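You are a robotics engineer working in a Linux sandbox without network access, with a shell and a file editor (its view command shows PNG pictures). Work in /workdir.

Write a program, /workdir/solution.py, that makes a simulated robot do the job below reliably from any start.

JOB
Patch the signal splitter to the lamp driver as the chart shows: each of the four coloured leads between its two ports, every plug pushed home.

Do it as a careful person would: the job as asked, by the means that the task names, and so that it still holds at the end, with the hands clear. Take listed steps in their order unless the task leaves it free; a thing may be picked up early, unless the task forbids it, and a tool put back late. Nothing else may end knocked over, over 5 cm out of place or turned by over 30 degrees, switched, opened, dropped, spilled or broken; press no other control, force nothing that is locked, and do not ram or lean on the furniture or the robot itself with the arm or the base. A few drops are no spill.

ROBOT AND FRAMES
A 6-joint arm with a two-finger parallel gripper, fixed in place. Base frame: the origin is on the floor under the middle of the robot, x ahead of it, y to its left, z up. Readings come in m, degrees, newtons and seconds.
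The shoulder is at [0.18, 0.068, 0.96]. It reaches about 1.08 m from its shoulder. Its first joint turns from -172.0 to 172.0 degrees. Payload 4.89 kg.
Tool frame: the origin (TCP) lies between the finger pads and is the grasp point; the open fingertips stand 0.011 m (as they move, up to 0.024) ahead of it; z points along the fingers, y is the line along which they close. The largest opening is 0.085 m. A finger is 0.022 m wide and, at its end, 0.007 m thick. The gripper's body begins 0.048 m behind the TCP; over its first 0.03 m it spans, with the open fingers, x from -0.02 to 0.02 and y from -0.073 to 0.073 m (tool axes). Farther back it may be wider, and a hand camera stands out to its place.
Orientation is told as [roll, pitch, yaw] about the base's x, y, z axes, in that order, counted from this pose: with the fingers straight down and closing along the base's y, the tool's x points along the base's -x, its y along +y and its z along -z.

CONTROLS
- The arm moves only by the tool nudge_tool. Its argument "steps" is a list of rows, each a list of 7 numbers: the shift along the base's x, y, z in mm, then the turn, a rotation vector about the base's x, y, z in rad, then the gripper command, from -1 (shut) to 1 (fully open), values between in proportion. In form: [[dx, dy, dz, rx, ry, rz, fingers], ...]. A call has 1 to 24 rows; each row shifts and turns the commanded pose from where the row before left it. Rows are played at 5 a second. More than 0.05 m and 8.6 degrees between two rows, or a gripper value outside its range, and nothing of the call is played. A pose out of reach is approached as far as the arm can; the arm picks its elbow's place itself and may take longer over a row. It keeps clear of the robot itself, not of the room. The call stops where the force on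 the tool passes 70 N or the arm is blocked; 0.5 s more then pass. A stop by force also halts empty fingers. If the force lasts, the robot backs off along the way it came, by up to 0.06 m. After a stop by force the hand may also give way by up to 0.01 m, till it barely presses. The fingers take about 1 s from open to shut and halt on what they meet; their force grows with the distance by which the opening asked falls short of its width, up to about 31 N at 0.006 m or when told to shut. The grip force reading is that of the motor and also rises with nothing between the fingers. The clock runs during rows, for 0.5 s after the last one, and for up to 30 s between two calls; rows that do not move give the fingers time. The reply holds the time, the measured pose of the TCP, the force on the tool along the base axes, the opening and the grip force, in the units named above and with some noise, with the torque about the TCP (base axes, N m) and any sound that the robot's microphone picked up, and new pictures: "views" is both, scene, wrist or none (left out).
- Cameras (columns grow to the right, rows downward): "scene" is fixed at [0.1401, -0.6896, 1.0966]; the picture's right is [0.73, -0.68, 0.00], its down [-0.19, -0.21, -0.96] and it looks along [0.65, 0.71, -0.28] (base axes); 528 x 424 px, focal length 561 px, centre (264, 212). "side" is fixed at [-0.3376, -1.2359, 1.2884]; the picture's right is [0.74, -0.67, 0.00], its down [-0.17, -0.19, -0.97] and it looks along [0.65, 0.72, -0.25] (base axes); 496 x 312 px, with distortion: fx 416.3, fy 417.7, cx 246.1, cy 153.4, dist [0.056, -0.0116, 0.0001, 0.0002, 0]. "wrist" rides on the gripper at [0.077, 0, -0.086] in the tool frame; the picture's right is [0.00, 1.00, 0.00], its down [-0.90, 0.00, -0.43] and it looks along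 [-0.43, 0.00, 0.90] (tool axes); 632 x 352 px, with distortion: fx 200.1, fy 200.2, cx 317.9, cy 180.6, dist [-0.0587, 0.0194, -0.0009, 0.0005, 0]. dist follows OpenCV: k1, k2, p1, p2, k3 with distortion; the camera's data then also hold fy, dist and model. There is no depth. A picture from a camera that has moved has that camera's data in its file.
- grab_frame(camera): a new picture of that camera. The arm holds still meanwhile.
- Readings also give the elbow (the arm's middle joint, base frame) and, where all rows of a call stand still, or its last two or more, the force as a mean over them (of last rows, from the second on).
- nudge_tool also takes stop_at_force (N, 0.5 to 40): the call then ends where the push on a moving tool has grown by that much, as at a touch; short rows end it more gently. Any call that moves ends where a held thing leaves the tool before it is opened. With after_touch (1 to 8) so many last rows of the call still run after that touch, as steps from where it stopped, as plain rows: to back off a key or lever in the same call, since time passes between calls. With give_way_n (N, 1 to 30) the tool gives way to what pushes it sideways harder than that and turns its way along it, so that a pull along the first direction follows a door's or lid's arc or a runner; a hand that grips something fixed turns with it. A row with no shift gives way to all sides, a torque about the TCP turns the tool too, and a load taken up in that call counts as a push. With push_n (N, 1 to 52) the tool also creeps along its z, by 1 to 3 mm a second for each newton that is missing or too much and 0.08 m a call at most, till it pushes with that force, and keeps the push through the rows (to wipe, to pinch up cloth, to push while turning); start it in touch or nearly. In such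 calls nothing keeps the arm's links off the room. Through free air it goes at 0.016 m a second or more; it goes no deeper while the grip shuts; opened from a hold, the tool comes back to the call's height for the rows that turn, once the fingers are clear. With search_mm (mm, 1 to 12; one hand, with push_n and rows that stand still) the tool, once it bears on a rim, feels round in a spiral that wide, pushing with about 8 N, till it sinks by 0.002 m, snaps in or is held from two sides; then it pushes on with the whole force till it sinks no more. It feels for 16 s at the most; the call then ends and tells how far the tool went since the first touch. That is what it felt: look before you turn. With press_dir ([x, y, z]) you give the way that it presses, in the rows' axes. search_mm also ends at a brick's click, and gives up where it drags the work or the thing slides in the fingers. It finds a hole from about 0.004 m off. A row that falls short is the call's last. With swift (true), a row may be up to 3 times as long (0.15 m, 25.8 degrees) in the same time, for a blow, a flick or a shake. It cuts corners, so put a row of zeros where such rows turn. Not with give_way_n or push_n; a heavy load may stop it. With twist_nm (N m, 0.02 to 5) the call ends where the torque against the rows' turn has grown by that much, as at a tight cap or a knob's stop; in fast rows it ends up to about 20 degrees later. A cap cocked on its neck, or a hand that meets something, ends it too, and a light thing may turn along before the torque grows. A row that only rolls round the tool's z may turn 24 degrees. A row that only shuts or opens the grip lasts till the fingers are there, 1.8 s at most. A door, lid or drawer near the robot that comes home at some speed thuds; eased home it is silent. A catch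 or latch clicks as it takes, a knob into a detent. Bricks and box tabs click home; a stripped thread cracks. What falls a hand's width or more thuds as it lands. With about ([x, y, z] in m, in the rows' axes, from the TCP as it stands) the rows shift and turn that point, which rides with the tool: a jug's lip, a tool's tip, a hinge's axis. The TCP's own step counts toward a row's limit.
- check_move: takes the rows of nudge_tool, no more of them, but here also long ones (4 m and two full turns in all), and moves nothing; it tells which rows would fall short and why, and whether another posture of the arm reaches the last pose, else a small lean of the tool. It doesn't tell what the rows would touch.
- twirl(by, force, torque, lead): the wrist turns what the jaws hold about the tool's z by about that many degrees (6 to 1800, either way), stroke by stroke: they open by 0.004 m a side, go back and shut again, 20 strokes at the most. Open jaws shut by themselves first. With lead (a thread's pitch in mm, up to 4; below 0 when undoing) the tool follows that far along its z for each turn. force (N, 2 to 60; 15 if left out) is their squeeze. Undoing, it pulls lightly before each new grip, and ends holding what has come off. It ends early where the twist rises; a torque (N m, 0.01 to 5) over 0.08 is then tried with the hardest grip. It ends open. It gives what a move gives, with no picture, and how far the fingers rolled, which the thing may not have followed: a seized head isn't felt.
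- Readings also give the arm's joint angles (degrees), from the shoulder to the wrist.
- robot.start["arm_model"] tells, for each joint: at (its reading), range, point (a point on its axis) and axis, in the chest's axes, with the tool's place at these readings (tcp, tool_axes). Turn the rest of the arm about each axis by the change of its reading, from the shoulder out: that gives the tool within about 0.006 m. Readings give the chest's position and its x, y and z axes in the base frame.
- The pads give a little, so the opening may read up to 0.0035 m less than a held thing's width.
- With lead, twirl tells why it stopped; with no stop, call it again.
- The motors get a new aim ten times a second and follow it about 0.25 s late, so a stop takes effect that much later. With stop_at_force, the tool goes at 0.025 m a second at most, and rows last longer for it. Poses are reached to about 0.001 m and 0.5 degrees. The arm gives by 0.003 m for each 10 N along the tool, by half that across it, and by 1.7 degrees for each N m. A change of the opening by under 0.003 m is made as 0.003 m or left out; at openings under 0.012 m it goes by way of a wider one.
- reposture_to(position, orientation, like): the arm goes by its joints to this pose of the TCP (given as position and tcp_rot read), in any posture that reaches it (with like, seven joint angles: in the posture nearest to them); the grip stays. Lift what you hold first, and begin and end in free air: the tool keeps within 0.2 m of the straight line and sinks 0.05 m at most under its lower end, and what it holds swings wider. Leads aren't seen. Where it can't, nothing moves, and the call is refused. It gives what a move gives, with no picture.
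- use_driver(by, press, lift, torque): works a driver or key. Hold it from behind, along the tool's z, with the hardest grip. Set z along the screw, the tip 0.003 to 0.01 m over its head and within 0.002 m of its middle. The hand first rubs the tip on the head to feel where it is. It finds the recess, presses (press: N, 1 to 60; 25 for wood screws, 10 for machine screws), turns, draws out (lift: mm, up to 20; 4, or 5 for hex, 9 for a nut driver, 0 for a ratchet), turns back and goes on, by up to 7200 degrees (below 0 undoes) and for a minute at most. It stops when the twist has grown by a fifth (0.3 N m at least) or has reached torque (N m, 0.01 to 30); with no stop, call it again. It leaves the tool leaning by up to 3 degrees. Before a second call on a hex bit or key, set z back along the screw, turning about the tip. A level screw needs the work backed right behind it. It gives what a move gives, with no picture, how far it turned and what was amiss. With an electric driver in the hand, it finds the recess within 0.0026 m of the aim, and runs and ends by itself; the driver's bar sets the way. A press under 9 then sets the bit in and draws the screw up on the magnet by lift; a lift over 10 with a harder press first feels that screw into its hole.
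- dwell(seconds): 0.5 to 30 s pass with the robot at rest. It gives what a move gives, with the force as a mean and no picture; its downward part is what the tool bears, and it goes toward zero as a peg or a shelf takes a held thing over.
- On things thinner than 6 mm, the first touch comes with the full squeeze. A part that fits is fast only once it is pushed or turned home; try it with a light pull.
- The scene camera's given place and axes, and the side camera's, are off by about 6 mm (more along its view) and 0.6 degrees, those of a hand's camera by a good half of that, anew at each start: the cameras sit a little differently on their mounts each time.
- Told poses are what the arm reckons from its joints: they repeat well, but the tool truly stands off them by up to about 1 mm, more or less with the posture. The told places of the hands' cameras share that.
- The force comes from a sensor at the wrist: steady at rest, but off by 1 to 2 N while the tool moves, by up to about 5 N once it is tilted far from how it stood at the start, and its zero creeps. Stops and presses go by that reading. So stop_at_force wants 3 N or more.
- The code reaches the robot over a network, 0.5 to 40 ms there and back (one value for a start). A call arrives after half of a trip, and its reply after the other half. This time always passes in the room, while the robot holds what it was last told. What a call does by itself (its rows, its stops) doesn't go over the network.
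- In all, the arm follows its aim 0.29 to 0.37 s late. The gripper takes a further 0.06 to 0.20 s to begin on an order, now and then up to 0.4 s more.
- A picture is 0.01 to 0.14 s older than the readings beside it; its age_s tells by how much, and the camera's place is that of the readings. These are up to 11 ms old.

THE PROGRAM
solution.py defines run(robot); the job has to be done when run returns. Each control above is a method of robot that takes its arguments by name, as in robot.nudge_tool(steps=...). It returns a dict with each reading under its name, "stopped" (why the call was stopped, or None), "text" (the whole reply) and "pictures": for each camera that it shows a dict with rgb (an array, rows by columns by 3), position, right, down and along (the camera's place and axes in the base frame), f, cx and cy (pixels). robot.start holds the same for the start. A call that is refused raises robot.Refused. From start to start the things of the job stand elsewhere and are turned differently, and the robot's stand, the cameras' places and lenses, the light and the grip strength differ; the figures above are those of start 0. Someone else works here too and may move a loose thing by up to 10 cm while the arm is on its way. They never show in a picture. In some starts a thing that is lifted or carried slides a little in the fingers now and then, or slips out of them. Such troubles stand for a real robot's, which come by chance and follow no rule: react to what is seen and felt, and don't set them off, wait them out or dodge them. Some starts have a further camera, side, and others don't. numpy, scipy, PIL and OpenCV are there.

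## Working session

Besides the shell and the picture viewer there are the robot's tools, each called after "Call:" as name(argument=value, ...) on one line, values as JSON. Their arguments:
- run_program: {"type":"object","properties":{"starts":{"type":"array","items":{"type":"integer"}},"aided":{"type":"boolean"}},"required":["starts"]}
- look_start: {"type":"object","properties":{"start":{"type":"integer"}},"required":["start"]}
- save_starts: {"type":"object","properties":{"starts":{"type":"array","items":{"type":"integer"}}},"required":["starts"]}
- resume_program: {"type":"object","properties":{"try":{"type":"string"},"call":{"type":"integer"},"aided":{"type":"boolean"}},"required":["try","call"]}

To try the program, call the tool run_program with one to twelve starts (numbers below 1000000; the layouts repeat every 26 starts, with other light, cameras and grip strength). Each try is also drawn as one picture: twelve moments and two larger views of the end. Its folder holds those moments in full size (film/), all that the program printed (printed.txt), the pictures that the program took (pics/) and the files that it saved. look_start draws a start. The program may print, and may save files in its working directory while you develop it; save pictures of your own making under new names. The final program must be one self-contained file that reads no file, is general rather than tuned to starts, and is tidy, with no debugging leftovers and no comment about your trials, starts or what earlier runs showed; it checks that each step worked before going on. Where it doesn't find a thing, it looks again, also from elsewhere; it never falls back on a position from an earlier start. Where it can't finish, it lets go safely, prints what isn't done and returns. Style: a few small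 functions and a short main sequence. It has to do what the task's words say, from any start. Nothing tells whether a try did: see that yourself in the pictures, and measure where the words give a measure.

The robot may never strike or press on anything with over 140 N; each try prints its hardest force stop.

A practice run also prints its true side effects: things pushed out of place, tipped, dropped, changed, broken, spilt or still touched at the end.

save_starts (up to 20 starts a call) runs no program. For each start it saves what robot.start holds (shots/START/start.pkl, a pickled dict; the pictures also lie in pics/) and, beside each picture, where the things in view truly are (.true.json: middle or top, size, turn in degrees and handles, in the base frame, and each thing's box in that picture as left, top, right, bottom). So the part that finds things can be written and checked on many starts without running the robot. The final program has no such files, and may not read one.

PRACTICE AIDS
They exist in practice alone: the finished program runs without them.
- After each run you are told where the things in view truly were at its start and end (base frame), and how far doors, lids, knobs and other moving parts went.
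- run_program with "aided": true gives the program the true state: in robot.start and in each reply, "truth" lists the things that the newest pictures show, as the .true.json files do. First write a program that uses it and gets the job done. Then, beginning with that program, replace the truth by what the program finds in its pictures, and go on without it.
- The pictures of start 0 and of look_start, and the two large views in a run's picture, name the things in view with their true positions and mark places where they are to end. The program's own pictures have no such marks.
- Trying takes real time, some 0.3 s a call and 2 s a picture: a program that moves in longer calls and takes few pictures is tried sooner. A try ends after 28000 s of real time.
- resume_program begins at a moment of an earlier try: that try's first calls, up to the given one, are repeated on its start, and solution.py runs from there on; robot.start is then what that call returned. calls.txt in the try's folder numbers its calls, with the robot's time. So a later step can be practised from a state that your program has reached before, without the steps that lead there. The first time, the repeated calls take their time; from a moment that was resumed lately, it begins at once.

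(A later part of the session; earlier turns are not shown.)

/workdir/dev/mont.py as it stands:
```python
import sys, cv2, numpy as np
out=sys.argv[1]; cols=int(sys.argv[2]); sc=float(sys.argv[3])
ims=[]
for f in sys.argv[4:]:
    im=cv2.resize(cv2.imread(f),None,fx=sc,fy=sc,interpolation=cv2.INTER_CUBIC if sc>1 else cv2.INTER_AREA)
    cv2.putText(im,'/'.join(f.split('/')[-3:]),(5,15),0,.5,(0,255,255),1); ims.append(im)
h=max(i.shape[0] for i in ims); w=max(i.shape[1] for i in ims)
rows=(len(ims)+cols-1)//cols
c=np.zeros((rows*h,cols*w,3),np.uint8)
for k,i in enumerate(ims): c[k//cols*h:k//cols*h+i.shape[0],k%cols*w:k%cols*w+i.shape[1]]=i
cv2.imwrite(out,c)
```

```bash
cd /workdir; cat > dev/p1.py <<'E'
import itertools

import cv2
import numpy as np
from scipy import ndimage
from scipy.optimize import least_squares, linear_sum_assignment
from scipy.spatial.transform import Rotation

UP = np.array([0.0, 0.0, 1.0])
TOOL_DOWN = np.diag([-1.0, 1.0, -1.0])
CAMERA_IN_TOOL = np.array([0.077, 0.0, -0.086])
PORT_PITCH, PORT_HEIGHT, BOX_SPACING = 0.052, 0.0335, 0.272


class Trouble(Exception):
    """A step did not work."""


def heading(yaw):
    """The level unit vector at this yaw (degrees)."""
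    return np.array([np.cos(np.radians(yaw)), np.sin(np.radians(yaw)), 0.0])


def yaw_of(vector):
    return np.degrees(np.arctan2(vector[1], vector[0]))


def attitude(yaw, lean=0.0, roll=0.0):
    """Tool axes facing yaw; lean swings the fingers ahead, roll swings them to the left."""
    return Rotation.from_euler("xyz", [roll, -lean, yaw], degrees=True).as_matrix() @ TOOL_DOWN


class View:
    """A picture of the hand camera with its geometry; mount corrects the camera's told pose."""

    def __init__(self, picture, mount=np.zeros(6)):
        self.picture, self.rgb = picture, picture["rgb"]
        told = np.array([picture["right"], picture["down"], picture["along"]])
        self.axes = Rotation.from_rotvec(mount[3:]).as_matrix() @ told
        self.eye = np.array(picture["position"]) + mount[:3] @ told
        self.focal = np.array([picture["f"], picture.get("fy", picture["f"])])
        self.centre = np.array([picture["cx"], picture["cy"]])
        self.dist = np.array(picture.get("dist", np.zeros(5)), float)

    def project(self, points):
        q = (np.asarray(points) - self.eye) @ self.axes.T
        depth = np.maximum(q[..., 2], 1e-3)
        x, y = q[..., 0] / depth, q[..., 1] / depth
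        k1, k2, p1, p2, k3 = self.dist
        r = np.minimum(x * x + y * y, 9.0)
        s = 1 + r * (k1 + r * (k2 + r * k3))
        bent = [x * s + 2 * p1 * x * y + p2 * (r + 2 * x * x), y * s + p1 * (r + 2 * y * y) + 2 * p2 * x * y]
        return np.stack(bent, -1) * self.focal + self.centre

    def rays(self, pixels):
        flat = (np.reshape(pixels, (-1, 1, 2)) - self.centre) / self.focal
        flat = cv2.undistortPointsIter(flat, np.eye(3), self.dist, None, None, (3, 30, 1e-9))[:, 0]
        rays = np.c_[flat, np.ones(len(flat))] @ self.axes
        return rays / np.linalg.norm(rays, axis=1, keepdims=True)

    def sample(self, image, points):
        """What the image holds at a grid of places."""
        pixels = self.project(points).astype(np.float32)
        return cv2.remap(image, pixels[..., 0], pixels[..., 1], cv2.INTER_LINEAR)

    def grey(self):
        return self.rgb.astype(np.float32).mean(2)


def grid(middle, across, down, size, step):
    """Places on a plane, laid out like the pixels of a picture of size (width, height) in m."""
    u, v = (np.arange(-round(s / 2 / step), round(s / 2 / step) + 1) * step for s in size)
    return middle + u[None, :, None] * across + v[:, None, None] * down


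class Arm:
    """Moves to absolute poses and keeps the latest readings."""

    def __init__(self, robot):
        self.robot, self.reply = robot, robot.start
        self.grip, self.mount = 1.0, np.zeros(6)

    @property
    def place(self):
        return np.array(self.reply["position"])

    @property
    def axes(self):
        return Rotation.from_euler("xyz", self.reply["tcp_rot"], degrees=True).as_matrix() @ TOOL_DOWN

    def play(self, rows, **options):
        """Play rows of shift (m) and turn (rad); false if they were stopped."""
        steps = [[*(1000 * float(v) for v in r[:3]), *map(float, r[3:]), self.grip] for r in rows]
        while steps:
            now, steps = steps[:24], steps[24:]
            extra = {k: v for k, v in options.items() if k != "views" or not steps}
            self.reply = self.robot.nudge_tool(steps=now, **extra)
            if self.reply["stopped"]:
                return False
        return True

    def move(self, place, axes=None, step=0.04, rest=0, **options):
        turn = np.zeros(3) if axes is None else Rotation.from_matrix(axes @ self.axes.T).as_rotvec()
        shift = np.asarray(place) - self.place
        count = int(max(np.linalg.norm(shift) / step, np.linalg.norm(turn) / 0.14)) + 1
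        return self.play([np.r_[shift, turn] / count] * count + [np.zeros(6)] * rest, **options)

    def view(self):
        picture = self.reply.get("pictures", {}).get("wrist")
        return View(picture or self.robot.grab_frame(camera="wrist")["pictures"]["wrist"], self.mount)

    def look(self, target, distance, yaw, slope):
        """A picture of the target, taken facing yaw and slope degrees off straight down."""
        axes = attitude(yaw, slope - 12)
        sight = heading(yaw) * np.sin(np.radians(slope)) - UP * np.cos(np.radians(slope))
        self.move(target - distance * sight - axes @ CAMERA_IN_TOOL, axes, rest=2, views="wrist")
        return self.view()


class Box:
    """A box with a row of four ports: the row's middle and the yaw at which a plug goes in."""

    def __init__(self, middle, yaw):
        self.middle, self.yaw = np.array(middle), yaw
        self.inward, self.right = heading(yaw), heading(yaw - 90)
        self.ports = self.middle + np.outer(np.arange(4) - 1.5, self.right) * PORT_PITCH


def blue_box_ray(view):
    """The line of sight to the largest blue thing."""
    r, g, b = cv2.GaussianBlur(view.rgb, (0, 0), 1).astype(float).transpose(2, 0, 1)
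    blue = ndimage.binary_opening((b > 1.45 * r + 5) & (b > 1.15 * g + 5), np.ones((4, 4)))
    labels, count = ndimage.label(ndimage.binary_closing(blue, np.ones((5, 5))))
    sizes = np.bincount(labels.ravel())[1:]
    if not count or sizes.max() < 400:
        return None
    return view.rays(np.argwhere(labels == sizes.argmax() + 1).mean(0)[::-1])[0]


def meeting_point(eyes, rays):
    """The point nearest to all lines of sight, and its distance from the farthest one."""
    across = [np.eye(3) - np.outer(ray, ray) for ray in rays]
    point = np.linalg.solve(sum(across), sum(a @ eye for a, eye in zip(across, eyes)))
    return point, max(np.linalg.norm(a @ (point - eye)) for a, eye in zip(across, eyes))


def hole_map(view, box, middle, size, step):
    """Places on the box's face, and how much each looks like a dark hole in a light ring."""
    places = grid(middle, box.right, -UP, size, step)
    face = view.sample(view.grey(), places)
    radius = np.linalg.norm(grid(np.zeros(3), box.right, UP, (0.016, 0.016), step), axis=2)
    pattern = np.clip((radius - 0.0025) / 0.0025, 0, 1).astype(np.float32)
    score = cv2.matchTemplate(face, pattern, cv2.TM_CCOEFF_NORMED, mask=(radius <= 0.008).astype(np.float32))
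    rim = len(pattern) // 2
    return places[rim:-rim, rim:-rim], np.nan_to_num(score, nan=0, posinf=0, neginf=0)


def find_box(view, guess):
    """The level row of four evenly spaced holes near the guess, or None."""
    places, score = hole_map(view, guess, guess.middle, (0.32, 0.16), 0.001)
    peaks = (score == ndimage.maximum_filter(score, 9)) & (score > 0.5)
    order = np.argsort(-score[peaks])[:40]
    rays, scores = places[peaks][order] - view.eye, score[peaks][order]
    level, best = rays / -rays[:, 2:], (2.6, None)
    for i, j in itertools.permutations(range(len(level)), 2):
        span = level[j] - level[i]
        if span @ guess.right < 0.9 * np.linalg.norm(span):
            continue
        spots = view.eye + level * 3 * PORT_PITCH / np.linalg.norm(span)
        box = Box((spots[i] + spots[j]) / 2, yaw_of(span) + 90)
        gaps = np.linalg.norm(spots[None] - box.ports[:, None], axis=2)
        total = scores[gaps.argmin(1)].sum()
        if gaps.min(1).max() < 0.004 and np.linalg.norm(box.middle - guess.middle) < 0.09 and total > best[0]:
            best = total, box
    return best[1]


def hole_pixel(view, box, port):
    """Where exactly a port shows in the picture, or None if it doesn't."""
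    places, score = hole_map(view, box, port, (0.03, 0.03), 0.0005)
    i, j = np.unravel_index(score.argmax(), score.shape)
    if score[i, j] < 0.75 or not (0 < i < len(score) - 1 and 0 < j < len(score) - 1):
        return None
    weights = np.maximum(score - score[i, j] + 0.15, 0)
    return view.project(np.tensordot(weights, places, 2) / weights.sum())


def calibrate(views, boxes):
    """Fit the boxes and the camera's mount together to the holes seen from all sides."""
    def unpack(x):
        return [Box(x[k:k + 3], x[k + 3]) for k in (6, 10)]

    def misfit(x):
        fitted, posed = unpack(x), [View(view.picture, x[:6]) for view in views]
        errors = [(posed[v].project(fitted[b].ports[k]) - pixel) / 0.25 for v, b, k, pixel in seen]
        return np.r_[np.ravel(errors), x[:3] / 0.003, x[3:6] / 0.006]

    x = np.r_[np.zeros(6), boxes[0].middle, boxes[0].yaw, boxes[1].middle, boxes[1].yaw]
    for _ in range(3):
        seen = [(v, b, k, hole_pixel(View(view.picture, x[:6]), box, box.ports[k]))
                for v, view in enumerate(views) for b, box in enumerate(unpack(x)) for k in range(4)]
        seen = [s for s in seen if s[3] is not None]
        if min(sum(s[1] == b for s in seen) for b in (0, 1)) < 8:
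            raise Trouble("the ports were not seen well enough")
        x = least_squares(misfit, x, loss="soft_l1", x_scale=np.r_[[0.001] * 9, 1, [0.001] * 3, 1]).x
    return unpack(x), x[:6]
E
cat > dev/log.py <<'E'


# ---- development only
import pickle, time
class Logged:
    def __init__(s, robot):
        s.r = robot; s.start = robot.start; s.Refused = robot.Refused; s.log = [('start', {}, robot.start)]; s.out = open('trace.txt', 'w'); s.n = 0
    def __getattr__(s, name):
        def call(**k):
            L = getattr(s.r, name)(**k); s.n += 1
            s.log.append((name, k, L))
            st = np.array(k['steps']) if 'steps' in k else None
            print(s.n, name[:5], '' if st is None else f"{len(st)} {np.round(st[:, :3].sum(0), 1)} g{st[-1, 6]:.2f}", {a: b for a, b in k.items() if a != 'steps'}, '->', *[L.get(x) for x in ('t', 'position', 'tcp_rot', 'ft_force', 'moment', 'grip_width', 'gripper_force')], L.get('heard', ''), (L.get('stopped') or '')[:60], file=s.out, flush=True)
            return L
        return call
    def note(s, *a): print('   #', *a, file=s.out, flush=True)
    def save(s):
        for _, _, L in s.log:
            for c in L.get('pictures', {}).values():
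                c['png'] = cv2.imencode('.png', c.pop('rgb'))[1]
        pickle.dump(s.log, open('log.pkl', 'wb'))
E
cat dev/p1.py dev/log.py - > solution.py <<'E'
def run(robot):
    robot=Logged(robot)
    try:
        arm=Arm(robot)
        vs=[]
        for y in (0.1,-0.1):
            arm.move([.55,y,1.02],attitude(0,35),rest=1,views='wrist'); vs.append(arm.view())
        p,e=meeting_point([v.eye for v in vs],[blue_box_ray(v) for v in vs]); print(p,e)
        g=Box(p-[.02,0,.015],0)
        v=arm.look(g.middle,.25,0,58); s=find_box(v,g); print(s.middle,s.yaw); views=[v]
        g=Box(s.middle+s.right*BOX_SPACING,s.yaw)
        v=arm.look(g.middle,.25,s.yaw,58); d=find_box(v,g); print(d.middle,d.yaw); views.append(v)
        mid=(s.middle+d.middle)/2
        for t,dist,yaw,slope in [(d.middle,.2,0,70),(d.middle,.24,40,50),(d.middle,.24,-40,50),(s.middle,.24,-40,50),(s.middle,.24,40,50),(s.middle,.2,0,70)]:
            views.append(arm.look(t,dist,s.yaw+yaw,slope))
        for b in (s,d):
            arm.move(b.middle-b.inward*.07+UP*.06,attitude(b.yaw,0),rest=2,views='wrist'); views.append(arm.view())
        boxes,mount=calibrate(views,[s,d]); print([(b.middle,b.yaw) for b in boxes],mount)
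        arm.mount=mount
        arm.move(mid-s.inward*.2+UP*.3,attitude(s.yaw,55),rest=2,views='wrist')
        for y in (-.25,0,.25):
            arm.look(mid-s.inward*.13+s.right*y,.36,s.yaw,15)
    finally: robot.save()
E
```

```text
(no output)
```

Call:
run_program(starts=[0,1,2,3,4,5,6,7,8,9,10,11], aided=true)

```text
start 0: the program crashed; ended at 9 s after 3 calls; force stops 0; side effects: none; picture: runs/007_start0/film.png
truly, at the start (base frame, m): blue patch lead middle [0.659, -0.098, 0.723]; blue plug middle [0.656, 0.177, 0.728], turned 1.0 degrees; blue plug middle [0.662, -0.373, 0.728], turned -179.0 degrees; red patch lead middle [0.702, 0.051, 0.723]; red plug middle [0.712, 0.326, 0.728], turned -2.0 degrees; red plug middle [0.691, -0.224, 0.728], turned 178.0 degrees; green patch lead middle [0.735, -0.102, 0.723]; green plug middle [0.732, 0.173, 0.728], turned 1.0 degrees; green plug middle [0.738, -0.377, 0.728], turned -179.0 degrees; yellow patch lead middle [0.845, -0.03, 0.723]; yellow plug middle [0.873, 0.243, 0.728], turned -6.0 degrees; yellow plug middle [0.817, -0.304, 0.728], turned 174.0 degrees
truly, at the end (base frame, m): blue patch lead middle [0.659, -0.098, 0.723]; blue plug middle [0.656, 0.177, 0.728], turned 1.0 degrees; blue plug middle [0.662, -0.373, 0.728], turned -179.0 degrees; red patch lead middle [0.702, 0.051, 0.723]; red plug middle [0.712, 0.326, 0.728], turned -2.0 degrees; red plug middle [0.691, -0.224, 0.728], turned 178.0 degrees; green patch lead middle [0.735, -0.102, 0.723]; green plug middle [0.732, 0.173, 0.728], turned 1.0 degrees; green plug middle [0.738, -0.377, 0.728], turned -179.0 degrees; yellow patch lead middle [0.845, -0.03, 0.723]; yellow plug middle [0.873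, 0.243, 0.728], turned -6.0 degrees; yellow plug middle [0.817, -0.304, 0.728], turned 174.0 degrees; patch chart middle [1.104, -0.013, 0.877], turned -98.0 degrees
[1.02475981 0.09163901 0.68829892] 0.0005740728313947299
Traceback (most recent call last):
  File "solution.py", line 237, in run
    v=arm.look(g.middle,.25,0,58); s=find_box(v,g); print(s.middle,s.yaw); views=[v]
                                                          ^^^^^^^^
AttributeError: 'NoneType' object has no attribute 'middle'

start 1: the program ran to its end; ended at 41 s after 16 calls; force stops 0; side effects: none; picture: runs/007_start1/film.png
truly, at the start (base frame, m): blue patch lead middle [0.519, -0.055, 0.723]; blue plug middle [0.503, 0.216, 0.728], turned -9.0 degrees; blue plug middle [0.563, -0.324, 0.728], turned -173.0 degrees; red patch lead middle [0.536, 0.087, 0.727]; red plug middle [0.515, 0.357, 0.728], turned 4.0 degrees; red plug middle [0.647, -0.149, 0.73], turned -135.0 degrees; green patch lead middle [0.668, 0.152, 0.724]; green plug middle [0.732, 0.419, 0.728], turned -12.0 degrees; green plug middle [0.605, -0.115, 0.728], turned 166.0 degrees; yellow patch lead middle [0.68, 0.163, 0.724]; yellow plug middle [0.677, 0.433, 0.728], turned -10.0 degrees; yellow plug middle [0.687, -0.108, 0.728], turned 173.0 degrees
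truly, at the end (base frame, m): blue patch lead middle [0.519, -0.055, 0.723]; blue plug middle [0.503, 0.216, 0.728], turned -9.0 degrees; blue plug middle [0.563, -0.324, 0.728], turned -173.0 degrees; red patch lead middle [0.536, 0.087, 0.727]; red plug middle [0.515, 0.357, 0.728], turned 4.0 degrees; red plug middle [0.647, -0.149, 0.73], turned -135.0 degrees; green patch lead middle [0.668, 0.152, 0.724]; green plug middle [0.732, 0.419, 0.728], turned -12.0 degrees; green plug middle [0.605, -0.115, 0.728], turned 166.0 degrees; yellow patch lead middle [0.68, 0.163, 0.724]; yellow plug middle [0.677, 0.433, 0.728], turned -10.0 degrees; yellow plug middle [0.687, -0.108, 0.728], turned 173.0 degrees
[0.76194677 0.1869976  0.76547388] 0.0009685863815011701
[0.72217498 0.18436062 0.75281585] 0.0
[ 0.72217498 -0.08663938  0.75281585] 0.0
[(array([0.72011444, 0.18489049, 0.7531424 ]), np.float64(-0.05427548726677576)), (array([ 0.71988334, -0.08526584,  0.75323344]), np.float64(0.049443880488535805))] [ 0.0008088   0.00030511 -0.00213697 -0.00260022 -0.00024708  0.00067653]

start 2: the program crashed; ended at 4 s after 2 calls; force stops 0; side effects: none; picture: runs/007_start2/film.png
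truly, at the start (base frame, m): blue patch lead middle [0.648, -0.031, 0.723]; blue plug middle [0.627, 0.243, 0.728], turned 4.0 degrees; blue plug middle [0.668, -0.306, 0.728], turned -176.0 degrees; red patch lead middle [0.694, 0.198, 0.723]; red plug middle [0.705, 0.472, 0.728], turned -2.0 degrees; red plug middle [0.684, -0.077, 0.728], turned 178.0 degrees; green patch lead middle [0.826, -0.064, 0.723]; green plug middle [0.856, 0.21, 0.728], turned -6.0 degrees; green plug middle [0.795, -0.337, 0.728], turned 174.0 degrees; yellow patch lead middle [0.811, 0.122, 0.723]; yellow plug middle [0.842, 0.396, 0.728], turned -7.0 degrees; yellow plug middle [0.78, -0.151, 0.728], turned 173.0 degrees
truly, at the end (base frame, m): blue patch lead middle [0.648, -0.031, 0.723]; blue plug middle [0.627, 0.243, 0.728], turned 4.0 degrees; blue plug middle [0.668, -0.306, 0.728], turned -176.0 degrees; red patch lead middle [0.694, 0.198, 0.723]; red plug middle [0.705, 0.472, 0.728], turned -2.0 degrees; red plug middle [0.684, -0.077, 0.728], turned 178.0 degrees; green patch lead middle [0.826, -0.064, 0.723]; green plug middle [0.856, 0.21, 0.728], turned -6.0 degrees; green plug middle [0.795, -0.337, 0.728], turned 174.0 degrees; yellow patch lead middle [0.811, 0.122, 0.723]; yellow plug middle [0.842, 0.396, 0.728], turned -7.0 degrees; yellow plug middle [0.78, -0.151, 0.728], turned 173.0 degrees
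Traceback (most recent call last):
  File "solution.py", line 235, in run
    p,e=meeting_point([v.eye for v in vs],[blue_box_ray(v) for v in vs]); print(p,e)
        ~~~~~~~~~~~~~^^^^^^^^^^^^^^^^^^^^^^^^^^^^^^^^^^^^^^^^^^^^^^^^^^^
  File "solution.py", line 142, in meeting_point
    across = [np.eye(3) - np.outer(ray, ray) for ray in rays]
                          ~~~~~~~~^^^^^^^^^^
TypeError: unsupported operand type(s) for *: 'NoneType' and 'NoneType'

start 3: the program ran to its end; ended at 40 s after 16 calls; force stops 0; side effects: none; picture: runs/007_start3/film.png
truly, at the start (base frame, m): blue patch lead middle [0.591, 0.01, 0.723]; blue plug middle [0.596, 0.285, 0.728], turned -1.0 degrees; blue plug middle [0.586, -0.265, 0.728], turned 179.0 degrees; red patch lead middle [0.631, -0.142, 0.723]; red plug middle [0.651, 0.132, 0.728], turned -4.0 degrees; red plug middle [0.611, -0.416, 0.728], turned 176.0 degrees; green patch lead middle [0.794, -0.221, 0.725]; green plug middle [0.81, 0.053, 0.728], turned -4.0 degrees; green plug middle [0.772, -0.495, 0.728], turned 175.0 degrees; yellow patch lead middle [0.794, -0.124, 0.724]; yellow plug middle [0.803, 0.15, 0.728], turned -8.0 degrees; yellow plug middle [0.828, -0.395, 0.728], turned -167.0 degrees
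truly, at the end (base frame, m): blue patch lead middle [0.591, 0.01, 0.723]; blue plug middle [0.596, 0.285, 0.728], turned -1.0 degrees; blue plug middle [0.586, -0.265, 0.728], turned 179.0 degrees; red patch lead middle [0.631, -0.142, 0.723]; red plug middle [0.651, 0.132, 0.728], turned -4.0 degrees; red plug middle [0.611, -0.416, 0.728], turned 176.0 degrees; green patch lead middle [0.794, -0.221, 0.725]; green plug middle [0.81, 0.053, 0.728], turned -4.0 degrees; green plug middle [0.772, -0.495, 0.728], turned 175.0 degrees; yellow patch lead middle [0.794, -0.124, 0.724]; yellow plug middle [0.803, 0.15, 0.728], turned -8.0 degrees; yellow plug middle [0.828, -0.395, 0.728], turned -167.0 degrees
[0.8605523  0.02906999 0.76080529] 0.0016092721217413283
[0.82670808 0.03546578 0.75537024] 1.110699664119906
[ 0.82531491 -0.2339119   0.75610412] 0.5545744724406916
[(array([0.81996122, 0.03413227, 0.75374914]), np.float64(0.04429649803610002)), (array([ 0.82023418, -0.23581425,  0.75373355]), np.float64(0.045523990043509883))] [-0.00039139 -0.00428742 -0.00457236  0.00134451  0.00719522 -0.00580354]

start 4: the program ran to its end; ended at 41 s after 16 calls; force stops 0; side effects: none; picture: runs/007_start4/film.png
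truly, at the start (base frame, m): blue patch lead middle [0.647, -0.119, 0.723]; blue plug middle [0.663, 0.156, 0.728], turned -3.0 degrees; blue plug middle [0.631, -0.394, 0.728], turned 177.0 degrees; red patch lead middle [0.701, -0.025, 0.723]; red plug middle [0.705, 0.25, 0.728], turned -1.0 degrees; red plug middle [0.697, -0.3, 0.728], turned 179.0 degrees; green patch lead middle [0.735, -0.071, 0.723]; green plug middle [0.74, 0.204, 0.728], turned -1.0 degrees; green plug middle [0.731, -0.346, 0.728], turned 179.0 degrees; yellow patch lead middle [0.815, 0.005, 0.723]; yellow plug middle [0.787, 0.279, 0.728], turned 6.0 degrees; yellow plug middle [0.842, -0.268, 0.728], turned -174.0 degrees
truly, at the end (base frame, m): blue patch lead middle [0.647, -0.119, 0.723]; blue plug middle [0.663, 0.156, 0.728], turned -3.0 degrees; blue plug middle [0.631, -0.394, 0.728], turned 177.0 degrees; red patch lead middle [0.701, -0.025, 0.723]; red plug middle [0.705, 0.25, 0.728], turned -1.0 degrees; red plug middle [0.697, -0.3, 0.728], turned 179.0 degrees; green patch lead middle [0.735, -0.071, 0.723]; green plug middle [0.74, 0.204, 0.728], turned -1.0 degrees; green plug middle [0.731, -0.346, 0.728], turned 179.0 degrees; yellow patch lead middle [0.815, 0.005, 0.723]; yellow plug middle [0.787, 0.279, 0.728], turned 6.0 degrees; yellow plug middle [0.842, -0.268, 0.728], turned -174.0 degrees
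[0.96154698 0.0241523  0.74211189] 0.0005368583358758143
[0.87130893 0.03668912 0.75477148] -0.3309960885972316
[ 0.87111366 -0.23380318  0.75492355] -0.3309960885972316
[(array([0.86903382, 0.03575569, 0.75323082]), np.float64(-0.02490092411451743)), (array([ 0.86898701, -0.2342433 ,  0.75315101]), np.float64(-0.07447868521128782))] [-0.00119201 -0.00194605 -0.0012834  -0.00235834 -0.003384    0.0044254 ]

start 5: the program ran to its end; ended at 39 s after 16 calls; force stops 0; side effects: none; picture: runs/007_start5/film.png
truly, at the start (base frame, m): blue patch lead middle [0.54, -0.072, 0.724]; blue plug middle [0.588, 0.198, 0.728], turned -8.0 degrees; blue plug middle [0.505, -0.343, 0.728], turned 179.0 degrees; red patch lead middle [0.531, -0.146, 0.723]; red plug middle [0.531, 0.117, 0.728], turned -18.0 degrees; red plug middle [0.559, -0.413, 0.728], turned 172.0 degrees; green patch lead middle [0.659, -0.243, 0.724]; green plug middle [0.707, 0.026, 0.728], turned -7.0 degrees; green plug middle [0.628, -0.516, 0.728], turned 176.0 degrees; yellow patch lead middle [0.672, -0.053, 0.723]; yellow plug middle [0.652, 0.219, 0.728], turned 3.0 degrees; yellow plug middle [0.688, -0.324, 0.728], turned 177.0 degrees
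truly, at the end (base frame, m): blue patch lead middle [0.54, -0.072, 0.724]; blue plug middle [0.588, 0.198, 0.728], turned -8.0 degrees; blue plug middle [0.505, -0.343, 0.728], turned 179.0 degrees; red patch lead middle [0.531, -0.146, 0.723]; red plug middle [0.531, 0.117, 0.728], turned -18.0 degrees; red plug middle [0.559, -0.413, 0.728], turned 172.0 degrees; green patch lead middle [0.659, -0.243, 0.724]; green plug middle [0.707, 0.026, 0.728], turned -7.0 degrees; green plug middle [0.628, -0.516, 0.728], turned 176.0 degrees; yellow patch lead middle [0.672, -0.053, 0.723]; yellow plug middle [0.652, 0.219, 0.728], turned 3.0 degrees; yellow plug middle [0.688, -0.324, 0.728], turned 177.0 degrees
[ 0.76069951 -0.01559562  0.76669464] 0.0007819408747178885
[ 0.71644956 -0.01470975  0.75430888] 0.0
[ 0.71509447 -0.28422497  0.75515087] 0.0
[(array([ 0.71883291, -0.01459963,  0.75360355]), np.float64(-0.02129852750296328)), (array([ 0.71880456, -0.28441847,  0.75333646]), np.float64(-0.010764858200153623))] [-8.78205088e-05 -1.50323022e-03  3.44711606e-03  3.71087905e-03
 -6.22041613e-04  1.05906747e-03]

start 6: the program crashed; ended at 5 s after 2 calls; force stops 0; side effects: none; picture: runs/007_start6/film.png
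truly, at the start (base frame, m): blue patch lead middle [0.632, -0.052, 0.723]; blue plug middle [0.62, 0.223, 0.728], turned 2.0 degrees; blue plug middle [0.644, -0.327, 0.728], turned -178.0 degrees; red patch lead middle [0.721, 0.127, 0.723]; red plug middle [0.725, 0.402, 0.728], turned -1.0 degrees; red plug middle [0.719, -0.148, 0.728], turned 179.0 degrees; green patch lead middle [0.843, 0.09, 0.724]; green plug middle [0.86, 0.363, 0.728], turned -4.0 degrees; green plug middle [0.826, -0.184, 0.728], turned 178.0 degrees; yellow patch lead middle [0.852, -0.078, 0.725]; yellow plug middle [0.829, 0.196, 0.728], turned 9.0 degrees; yellow plug middle [0.855, -0.353, 0.728], turned 177.0 degrees
truly, at the end (base frame, m): blue patch lead middle [0.632, -0.052, 0.723]; blue plug middle [0.62, 0.223, 0.728], turned 2.0 degrees; blue plug middle [0.644, -0.327, 0.728], turned -178.0 degrees; red patch lead middle [0.721, 0.127, 0.723]; red plug middle [0.725, 0.402, 0.728], turned -1.0 degrees; red plug middle [0.719, -0.148, 0.728], turned 179.0 degrees; green patch lead middle [0.843, 0.09, 0.724]; green plug middle [0.86, 0.363, 0.728], turned -4.0 degrees; green plug middle [0.826, -0.184, 0.728], turned 178.0 degrees; yellow patch lead middle [0.852, -0.078, 0.725]; yellow plug middle [0.829, 0.196, 0.728], turned 9.0 degrees; yellow plug middle [0.855, -0.353, 0.728], turned 177.0 degrees
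Traceback (most recent call last):
  File "solution.py", line 235, in run
    p,e=meeting_point([v.eye for v in vs],[blue_box_ray(v) for v in vs]); print(p,e)
        ~~~~~~~~~~~~~^^^^^^^^^^^^^^^^^^^^^^^^^^^^^^^^^^^^^^^^^^^^^^^^^^^
  File "solution.py", line 142, in meeting_point
    across = [np.eye(3) - np.outer(ray, ray) for ray in rays]
                          ~~~~~~~~^^^^^^^^^^
TypeError: unsupported operand type(s) for *: 'NoneType' and 'NoneType'

start 7: the program crashed; ended at 8 s after 3 calls; force stops 0; side effects: none; picture: runs/007_start7/film.png
truly, at the start (base frame, m): blue patch lead middle [0.688, -0.133, 0.723]; blue plug middle [0.625, 0.132, 0.728], turned 24.0 degrees; blue plug middle [0.711, -0.407, 0.728], turned -177.0 degrees; red patch lead middle [0.702, 0.077, 0.723]; red plug middle [0.68, 0.35, 0.728], turned 3.0 degrees; red plug middle [0.778, -0.182, 0.728], turned -150.0 degrees; green patch lead middle [0.779, -0.141, 0.723]; green plug middle [0.764, 0.134, 0.728], turned 3.0 degrees; green plug middle [0.795, -0.415, 0.728], turned -177.0 degrees; yellow patch lead middle [0.827, -0.006, 0.723]; yellow plug middle [0.836, 0.269, 0.728], turned -2.0 degrees; yellow plug middle [0.818, -0.28, 0.728], turned 178.0 degrees
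truly, at the end (base frame, m): blue patch lead middle [0.688, -0.133, 0.723]; blue plug middle [0.625, 0.132, 0.728], turned 24.0 degrees; blue plug middle [0.711, -0.407, 0.728], turned -177.0 degrees; red patch lead middle [0.702, 0.077, 0.723]; red plug middle [0.68, 0.35, 0.728], turned 3.0 degrees; red plug middle [0.778, -0.182, 0.728], turned -150.0 degrees; green patch lead middle [0.779, -0.141, 0.723]; green plug middle [0.764, 0.134, 0.728], turned 3.0 degrees; green plug middle [0.795, -0.415, 0.728], turned -177.0 degrees; yellow patch lead middle [0.827, -0.006, 0.723]; yellow plug middle [0.836, 0.269, 0.728], turned -2.0 degrees; yellow plug middle [0.818, -0.28, 0.728], turned 178.0 degrees; patch chart middle [1.163, 0.022, 0.877], turned -96.0 degrees
[1.02712653 0.08604488 0.68242738] 0.001067200005726565
Traceback (most recent call last):
  File "solution.py", line 237, in run
    v=arm.look(g.middle,.25,0,58); s=find_box(v,g); print(s.middle,s.yaw); views=[v]
                                                          ^^^^^^^^
AttributeError: 'NoneType' object has no attribute 'middle'

start 8: the program ran to its end; ended at 42 s after 16 calls; force stops 0; side effects: none; picture: runs/007_start8/film.png
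truly, at the start (base frame, m): blue patch lead middle [0.63, -0.005, 0.723]; blue plug middle [0.628, 0.27, 0.728], turned 0.0 degrees; blue plug middle [0.633, -0.28, 0.728], turned -180.0 degrees; red patch lead middle [0.699, 0.012, 0.723]; red plug middle [0.709, 0.287, 0.728], turned -2.0 degrees; red plug middle [0.689, -0.263, 0.728], turned 178.0 degrees; green patch lead middle [0.746, 0.02, 0.723]; green plug middle [0.762, 0.294, 0.728], turned -4.0 degrees; green plug middle [0.729, -0.255, 0.728], turned 176.0 degrees; yellow patch lead middle [0.811, 0.127, 0.723]; yellow plug middle [0.766, 0.398, 0.728], turned 9.0 degrees; yellow plug middle [0.856, -0.145, 0.728], turned -171.0 degrees
truly, at the end (base frame, m): blue patch lead middle [0.63, -0.005, 0.723]; blue plug middle [0.628, 0.27, 0.728], turned 0.0 degrees; blue plug middle [0.633, -0.28, 0.728], turned -180.0 degrees; red patch lead middle [0.699, 0.012, 0.723]; red plug middle [0.709, 0.287, 0.728], turned -2.0 degrees; red plug middle [0.689, -0.263, 0.728], turned 178.0 degrees; green patch lead middle [0.746, 0.02, 0.723]; green plug middle [0.762, 0.294, 0.728], turned -4.0 degrees; green plug middle [0.729, -0.255, 0.728], turned 176.0 degrees; yellow patch lead middle [0.811, 0.127, 0.723]; yellow plug middle [0.766, 0.398, 0.728], turned 9.0 degrees; yellow plug middle [0.856, -0.145, 0.728], turned -171.0 degrees
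[0.89032874 0.17237719 0.78065048] 9.350115095937187e-05
[0.86897442 0.17883211 0.75854379] 0.0
[ 0.86762681 -0.09069166  0.75938937] 0.0
[(array([0.86971756, 0.18400817, 0.75281161]), np.float64(-0.03801586618241803)), (array([ 0.86977004, -0.08578269,  0.75305723]), np.float64(0.02017687519714115))] [ 0.00332532 -0.0043799   0.00326182 -0.00383692 -0.00663937  0.00205264]

start 9: the program ran to its end; ended at 40 s after 16 calls; force stops 0; side effects: none; picture: runs/007_start9/film.png
truly, at the start (base frame, m): blue patch lead middle [0.633, -0.141, 0.723]; blue plug middle [0.61, 0.127, 0.728], turned -6.0 degrees; blue plug middle [0.691, -0.407, 0.728], turned -171.0 degrees; red patch lead middle [0.643, 0.043, 0.724]; red plug middle [0.642, 0.318, 0.728], turned 1.0 degrees; red plug middle [0.645, -0.23, 0.728], turned -175.0 degrees; green patch lead middle [0.765, -0.138, 0.724]; green plug middle [0.778, 0.137, 0.728], turned -5.0 degrees; green plug middle [0.769, -0.413, 0.728], turned -177.0 degrees; yellow patch lead middle [0.768, 0.015, 0.723]; yellow plug middle [0.755, 0.289, 0.728], turned 3.0 degrees; yellow plug middle [0.789, -0.258, 0.728], turned -174.0 degrees
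truly, at the end (base frame, m): blue patch lead middle [0.633, -0.141, 0.723]; blue plug middle [0.61, 0.127, 0.728], turned -6.0 degrees; blue plug middle [0.691, -0.407, 0.728], turned -171.0 degrees; red patch lead middle [0.643, 0.043, 0.724]; red plug middle [0.642, 0.318, 0.728], turned 1.0 degrees; red plug middle [0.645, -0.23, 0.728], turned -175.0 degrees; green patch lead middle [0.765, -0.138, 0.724]; green plug middle [0.778, 0.137, 0.728], turned -5.0 degrees; green plug middle [0.769, -0.413, 0.728], turned -177.0 degrees; yellow patch lead middle [0.768, 0.015, 0.723]; yellow plug middle [0.755, 0.289, 0.728], turned 3.0 degrees; yellow plug middle [0.789, -0.258, 0.728], turned -174.0 degrees
[0.85207982 0.1346654  0.76489912] 0.0006900139307272742
[0.81803356 0.13367978 0.75769339] 1.096555872472365
[ 0.81785948 -0.13614092  0.75855872] 0.5283551170991387
[(array([0.8193454 , 0.13583158, 0.75380187]), np.float64(-0.032006806468162056)), (array([ 0.81925594, -0.13407088,  0.75380032]), np.float64(0.020802920371838746))] [ 0.00122501 -0.00259896  0.00378501 -0.00627744 -0.00099137 -0.00899551]

start 10: the program ran to its end; ended at 41 s after 16 calls; force stops 0; side effects: none; picture: runs/007_start10/film.png
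truly, at the start (base frame, m): blue patch lead middle [0.48, -0.069, 0.723]; blue plug middle [0.483, 0.206, 0.728], turned -1.0 degrees; blue plug middle [0.477, -0.344, 0.728], turned 179.0 degrees; red patch lead middle [0.533, -0.01, 0.723]; red plug middle [0.543, 0.265, 0.728], turned -2.0 degrees; red plug middle [0.523, -0.285, 0.728], turned 178.0 degrees; green patch lead middle [0.676, -0.049, 0.723]; green plug middle [0.717, 0.221, 0.728], turned -4.0 degrees; green plug middle [0.681, -0.319, 0.728], turned -166.0 degrees; yellow patch lead middle [0.704, -0.159, 0.723]; yellow plug middle [0.696, 0.115, 0.728], turned 3.0 degrees; yellow plug middle [0.708, -0.434, 0.728], turned 179.0 degrees
truly, at the end (base frame, m): blue patch lead middle [0.48, -0.069, 0.723]; blue plug middle [0.483, 0.206, 0.728], turned -1.0 degrees; blue plug middle [0.477, -0.344, 0.728], turned 179.0 degrees; red patch lead middle [0.533, -0.01, 0.723]; red plug middle [0.543, 0.265, 0.728], turned -2.0 degrees; red plug middle [0.523, -0.285, 0.728], turned 178.0 degrees; green patch lead middle [0.676, -0.049, 0.723]; green plug middle [0.717, 0.221, 0.728], turned -4.0 degrees; green plug middle [0.681, -0.319, 0.728], turned -166.0 degrees; yellow patch lead middle [0.704, -0.159, 0.723]; yellow plug middle [0.696, 0.115, 0.728], turned 3.0 degrees; yellow plug middle [0.708, -0.434, 0.728], turned 179.0 degrees
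[0.75889142 0.04176988 0.7598074 ] 0.0012702440325416252
[0.72013593 0.03555582 0.75319062] 0.5287463073585172
[ 0.71994366 -0.23449936  0.75388441] 0.5287463073585172
[(array([0.71941698, 0.03613126, 0.7542777 ]), np.float64(0.06878581703720817)), (array([ 0.71992701, -0.23407828,  0.7543286 ]), np.float64(0.11329188495709766))] [ 0.00081256 -0.00029935 -0.00118746  0.00524116  0.00219355 -0.00336933]

start 11: the program ran to its end; ended at 41 s after 16 calls; force stops 0; side effects: none; picture: runs/007_start11/film.png
truly, at the start (base frame, m): blue patch lead middle [0.651, 0.059, 0.723]; blue plug middle [0.651, 0.334, 0.728], turned 0.0 degrees; blue plug middle [0.652, -0.216, 0.728], turned 180.0 degrees; red patch lead middle [0.701, 0.078, 0.723]; red plug middle [0.687, 0.353, 0.728], turned 3.0 degrees; red plug middle [0.716, -0.196, 0.728], turned -177.0 degrees; green patch lead middle [0.743, -0.097, 0.724]; green plug middle [0.661, 0.164, 0.728], turned 16.0 degrees; green plug middle [0.79, -0.366, 0.728], turned -180.0 degrees; yellow patch lead middle [0.778, 0.1, 0.724]; yellow plug middle [0.804, 0.373, 0.728], turned -4.0 degrees; yellow plug middle [0.756, -0.173, 0.728], turned -177.0 degrees
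truly, at the end (base frame, m): blue patch lead middle [0.651, 0.059, 0.723]; blue plug middle [0.651, 0.334, 0.728], turned 0.0 degrees; blue plug middle [0.652, -0.216, 0.728], turned 180.0 degrees; red patch lead middle [0.701, 0.078, 0.723]; red plug middle [0.687, 0.353, 0.728], turned 3.0 degrees; red plug middle [0.716, -0.196, 0.728], turned -177.0 degrees; green patch lead middle [0.743, -0.097, 0.724]; green plug middle [0.661, 0.164, 0.728], turned 16.0 degrees; green plug middle [0.79, -0.366, 0.728], turned -180.0 degrees; yellow patch lead middle [0.778, 0.1, 0.724]; yellow plug middle [0.804, 0.373, 0.728], turned -4.0 degrees; yellow plug middle [0.756, -0.173, 0.728], turned -177.0 degrees
[0.90330209 0.13595002 0.75627668] 0.00018057852632439228
[0.86818765 0.13316787 0.75630692] 0.0
[ 0.86685785 -0.13664461  0.75664453] 0.5807398517684987
[(array([0.86932085, 0.13385746, 0.75370938]), np.float64(-0.007651216880010353)), (array([ 0.86927456, -0.13600688,  0.75374446]), np.float64(-0.09827593977172598))] [ 0.00152143 -0.00175129  0.00227829 -0.00181715  0.00563145 -0.00279409]
```

```bash
cd /workdir; ls runs
```

```text
003_start0
004_start0
005_start0
006_start0
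007_start0
007_start1
007_start10
007_start11
007_start2
007_start3
007_start4
007_start5
007_start6
007_start7
007_start8
007_start9
```

```bash
cd /workdir; python3 dev/mont.py v/a.png 2 1 runs/007_start{0,2,6,7}/pics/00[12]_wrist.png
```

```text
(no output)
```

View /workdir/v/a.png

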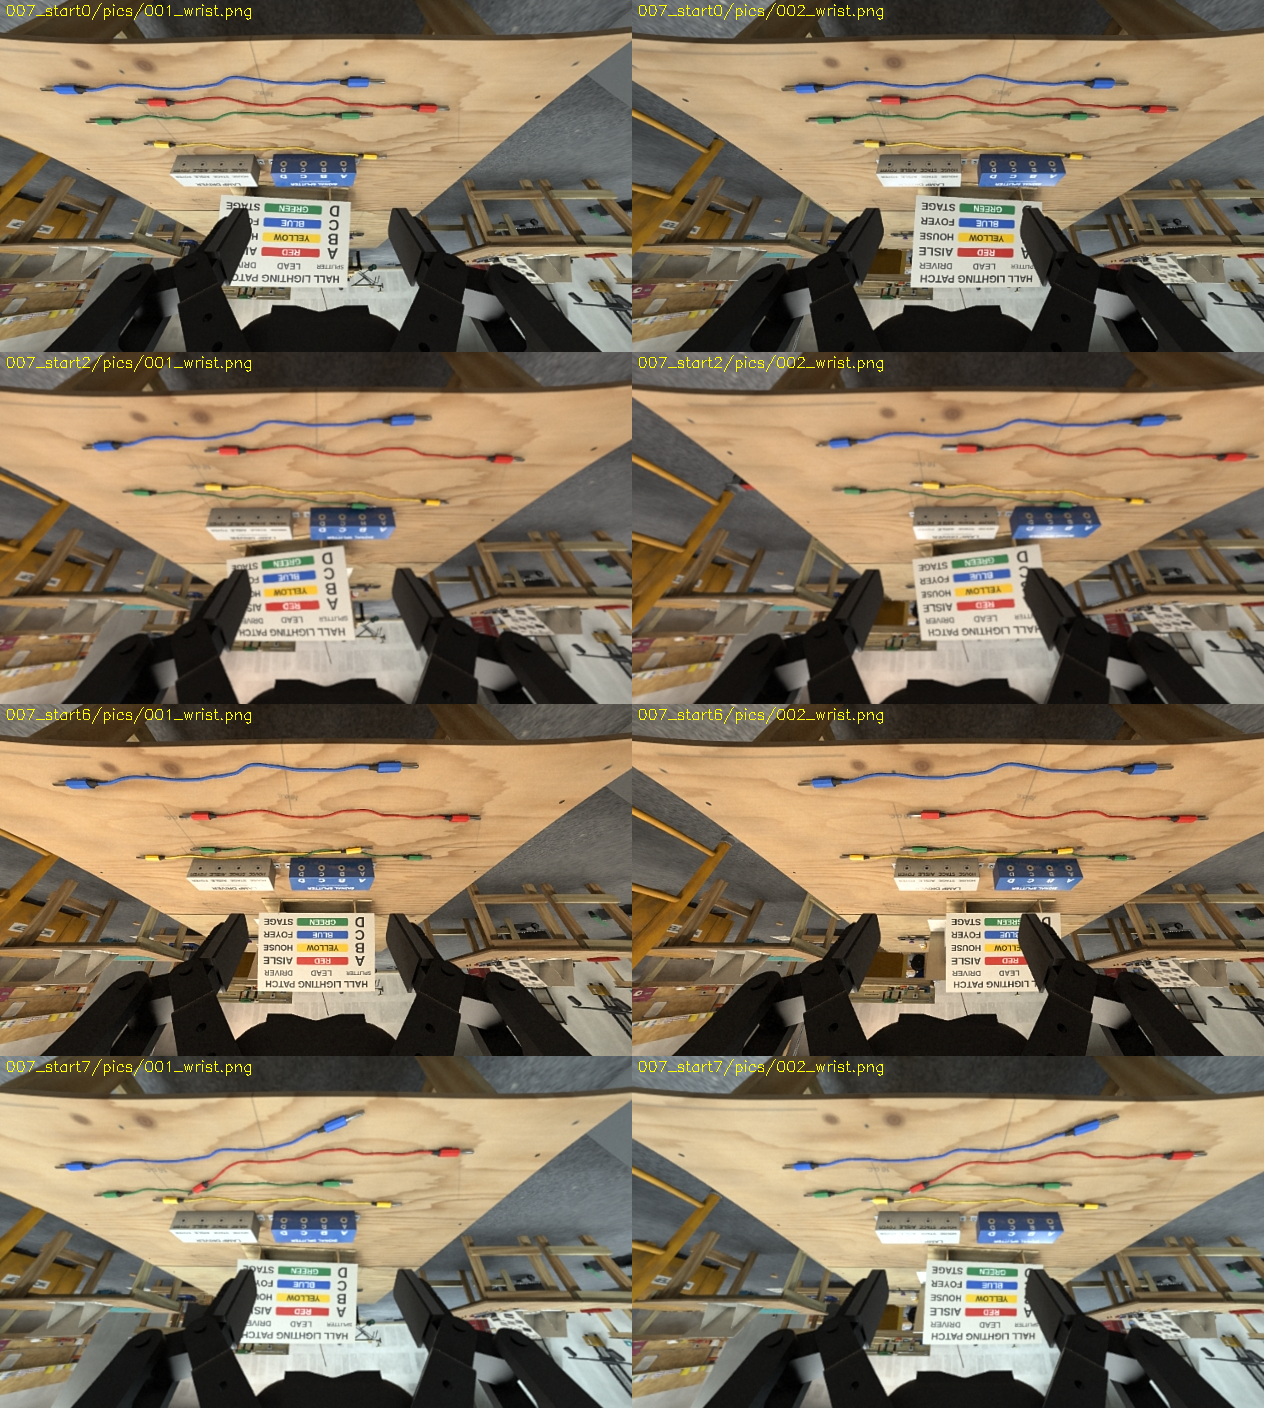

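```bash
cd /workdir; cat > dev/lib.py <<'E'
import pickle, cv2, numpy as np
def load(d):
    log=pickle.load(open(f'/workdir/runs/{d}/log.pkl','rb'))
    for _,_,L in log:
        for c in L.get('pictures',{}).values():
            if 'png' in c: c['rgb']=cv2.imdecode(c.pop('png'),1)
    return log
def pics(log,cam='wrist'):
    return [(i,L) for i,(_,_,L) in enumerate(log) if cam in L.get('pictures',{})]
def tile(ims,cols,out):
    h=max(i.shape[0] for i in ims); w=max(i.shape[1] for i in ims)
    c=np.zeros(((len(ims)+cols-1)//cols*h,cols*w,3),np.uint8)
    for k,i in enumerate(ims):
        if i.ndim==2: i=np.dstack([i]*3)
        c[k//cols*h:k//cols*h+i.shape[0],k%cols*w:k%cols*w+i.shape[1]]=i
    cv2.imwrite(out,c[:,:,::-1])
E
cat > m.py <<'E'
import sys; sys.path.insert(0,'dev')
from lib import *; from p1 import *
np.set_printoptions(precision=2,suppress=True,linewidth=200)
for s in range(12):
    log=load(f'007_start{s}')
    out=[]
    for i in ([1] if len(log)<10 else [1,15]):
        L=log[i][2]; v=View(L['pictures']['wrist'])
        wood=np.median(v.rgb[60:150,150:480].reshape(-1,3),0)
        f=lambda c: np.array([np.log((c[0]+6)/(c[1]+6))-np.log((wood[0]+6)/(wood[1]+6)),np.log((c[1]+6)/(c[2]+6))-np.log((wood[1]+6)/(wood[2]+6)),c.sum()/wood.sum()])
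        o=[]
        for t in L['truth']:
            if 'plug' in t['name'] and t['name'][0] not in [x[0] for x in o]:
                p=v.project(np.array(t['centre'])-.009*heading(t['yaw']+90)).round().astype(int)
                if 0<p[0]<630 and 1<p[1]<200: o.append((t['name'][0],f(v.rgb[p[1],p[0]-1:p[0]+2].mean(0))))
        print(s,i,wood,*[f'{a}{b}' for a,b in sorted(o)])
ims=[]
for s in (1,3,5,10):
    log=load(f'007_start{s}')
    ims+=[log[i][2]['pictures']['wrist']['rgb'] for i in (13,14,15)]
tile(ims,3,'v/a.png')
E
python3 m.py
```

```text
0 1 [201. 171. 132.] b[-0.53 -0.76  0.91] g[-0.68  0.11  0.75] r[ 0.82 -0.11  0.74] y[-0.05  0.53  1.15]
1 1 [156. 129.  94.] b[-0.73 -0.9   0.82] g[-0.75  0.15  0.61] r[ 0.81 -0.16  0.83] y[0.03 1.13 1.1 ]
1 15 [132. 108.  78.] b[-0.52 -0.83  0.73] g[-0.82  0.18  0.66] r[ 0.92 -0.11  0.81] y[-0.02  0.89  1.25]
2 1 [202. 162. 119.] b[-0.5  -0.79  0.84] g[-0.76  0.09  0.64] r[ 0.6  -0.05  0.75] y[-0.03  0.41  1.14]
3 1 [178. 147. 112.] b[-0.64 -0.88  0.58] g[-0.56  0.3   0.36] r[0.88 0.03 0.42] y[0.08 0.81 0.79]
3 15 [169. 137. 107.] b[-0.62 -0.82  0.92] g[-0.77  0.16  0.58] r[ 0.85 -0.13  0.71] y[0.04 1.08 1.05]
4 1 [202. 165. 123.] b[-0.69 -0.87  0.66] g[-0.64  0.1   0.56] r[ 0.75 -0.15  0.66] y[0.04 0.92 0.88]
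4 15 [178. 146. 108.] b[-0.59 -0.84  0.85] g[-0.87  0.21  0.61] r[ 1.04 -0.05  0.74] y[-0.04  1.05  1.18]
5 1 [165. 125.  90.] b[-0.55 -0.84  0.71] g[-0.8   0.13  0.66] y[-0.05  0.67  1.29]
5 15 [163. 121.  91.] b[-0.63 -0.81  0.9 ] g[-0.82  0.18  0.63] r[ 0.9  -0.14  0.72] y[-0.06  0.8   1.33]
6 1 [217. 170. 120.] b[-0.55 -0.78  0.85] g[-0.76  0.16  0.61] r[ 0.85 -0.11  0.73] y[-0.17  0.41  1.19]
7 1 [213. 188. 147.] b[-0.67 -0.85  0.76] g[-0.76  0.14  0.65] r[ 1.05 -0.09  0.6 ] y[-0.03  0.7   1.04]
8 1 [184. 152. 114.] b[-0.57 -0.8   0.65] g[-0.38  0.38  0.28] r[1.16 0.18 0.32] y[0.16 2.06 0.5 ]
8 15 [173. 143. 107.] b[-0.62 -0.88  0.79] g[-0.5   0.16  0.64] r[0.99 0.01 0.64] y[0.05 0.99 0.9 ]
9 1 [170. 142. 108.] b[-0.75 -0.94  0.67] g[-0.67  0.16  0.44] r[ 1.01 -0.1   0.67] y[0.02 0.88 1.05]
9 15 [149. 123.  95.] b[-0.5  -0.74  0.76] g[-0.74  0.2   0.51] r[ 0.85 -0.14  0.88] y[-0.01  1.1   1.19]
10 1 [185. 154. 115.] g[-0.86  0.19  0.63] r[ 0.83 -0.17  0.67] y[-0.03  0.82  1.16]
10 15 [180. 148. 110.] b[-0.64 -0.84  0.88] g[-0.79  0.14  0.74] r[ 0.85 -0.15  0.85] y[-0.01  0.94  1.18]
11 1 [169. 151. 117.] b[-0.69 -0.89  0.75] g[-0.86  0.16  0.62] r[ 1.   -0.12  0.64] y[0.05 1.19 1.01]
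11 15 [147. 128. 100.] b[-0.63 -0.85  0.97] g[-0.61  0.03  0.75] r[ 0.86 -0.16  0.86] y[-0.02  1.    1.32]
```

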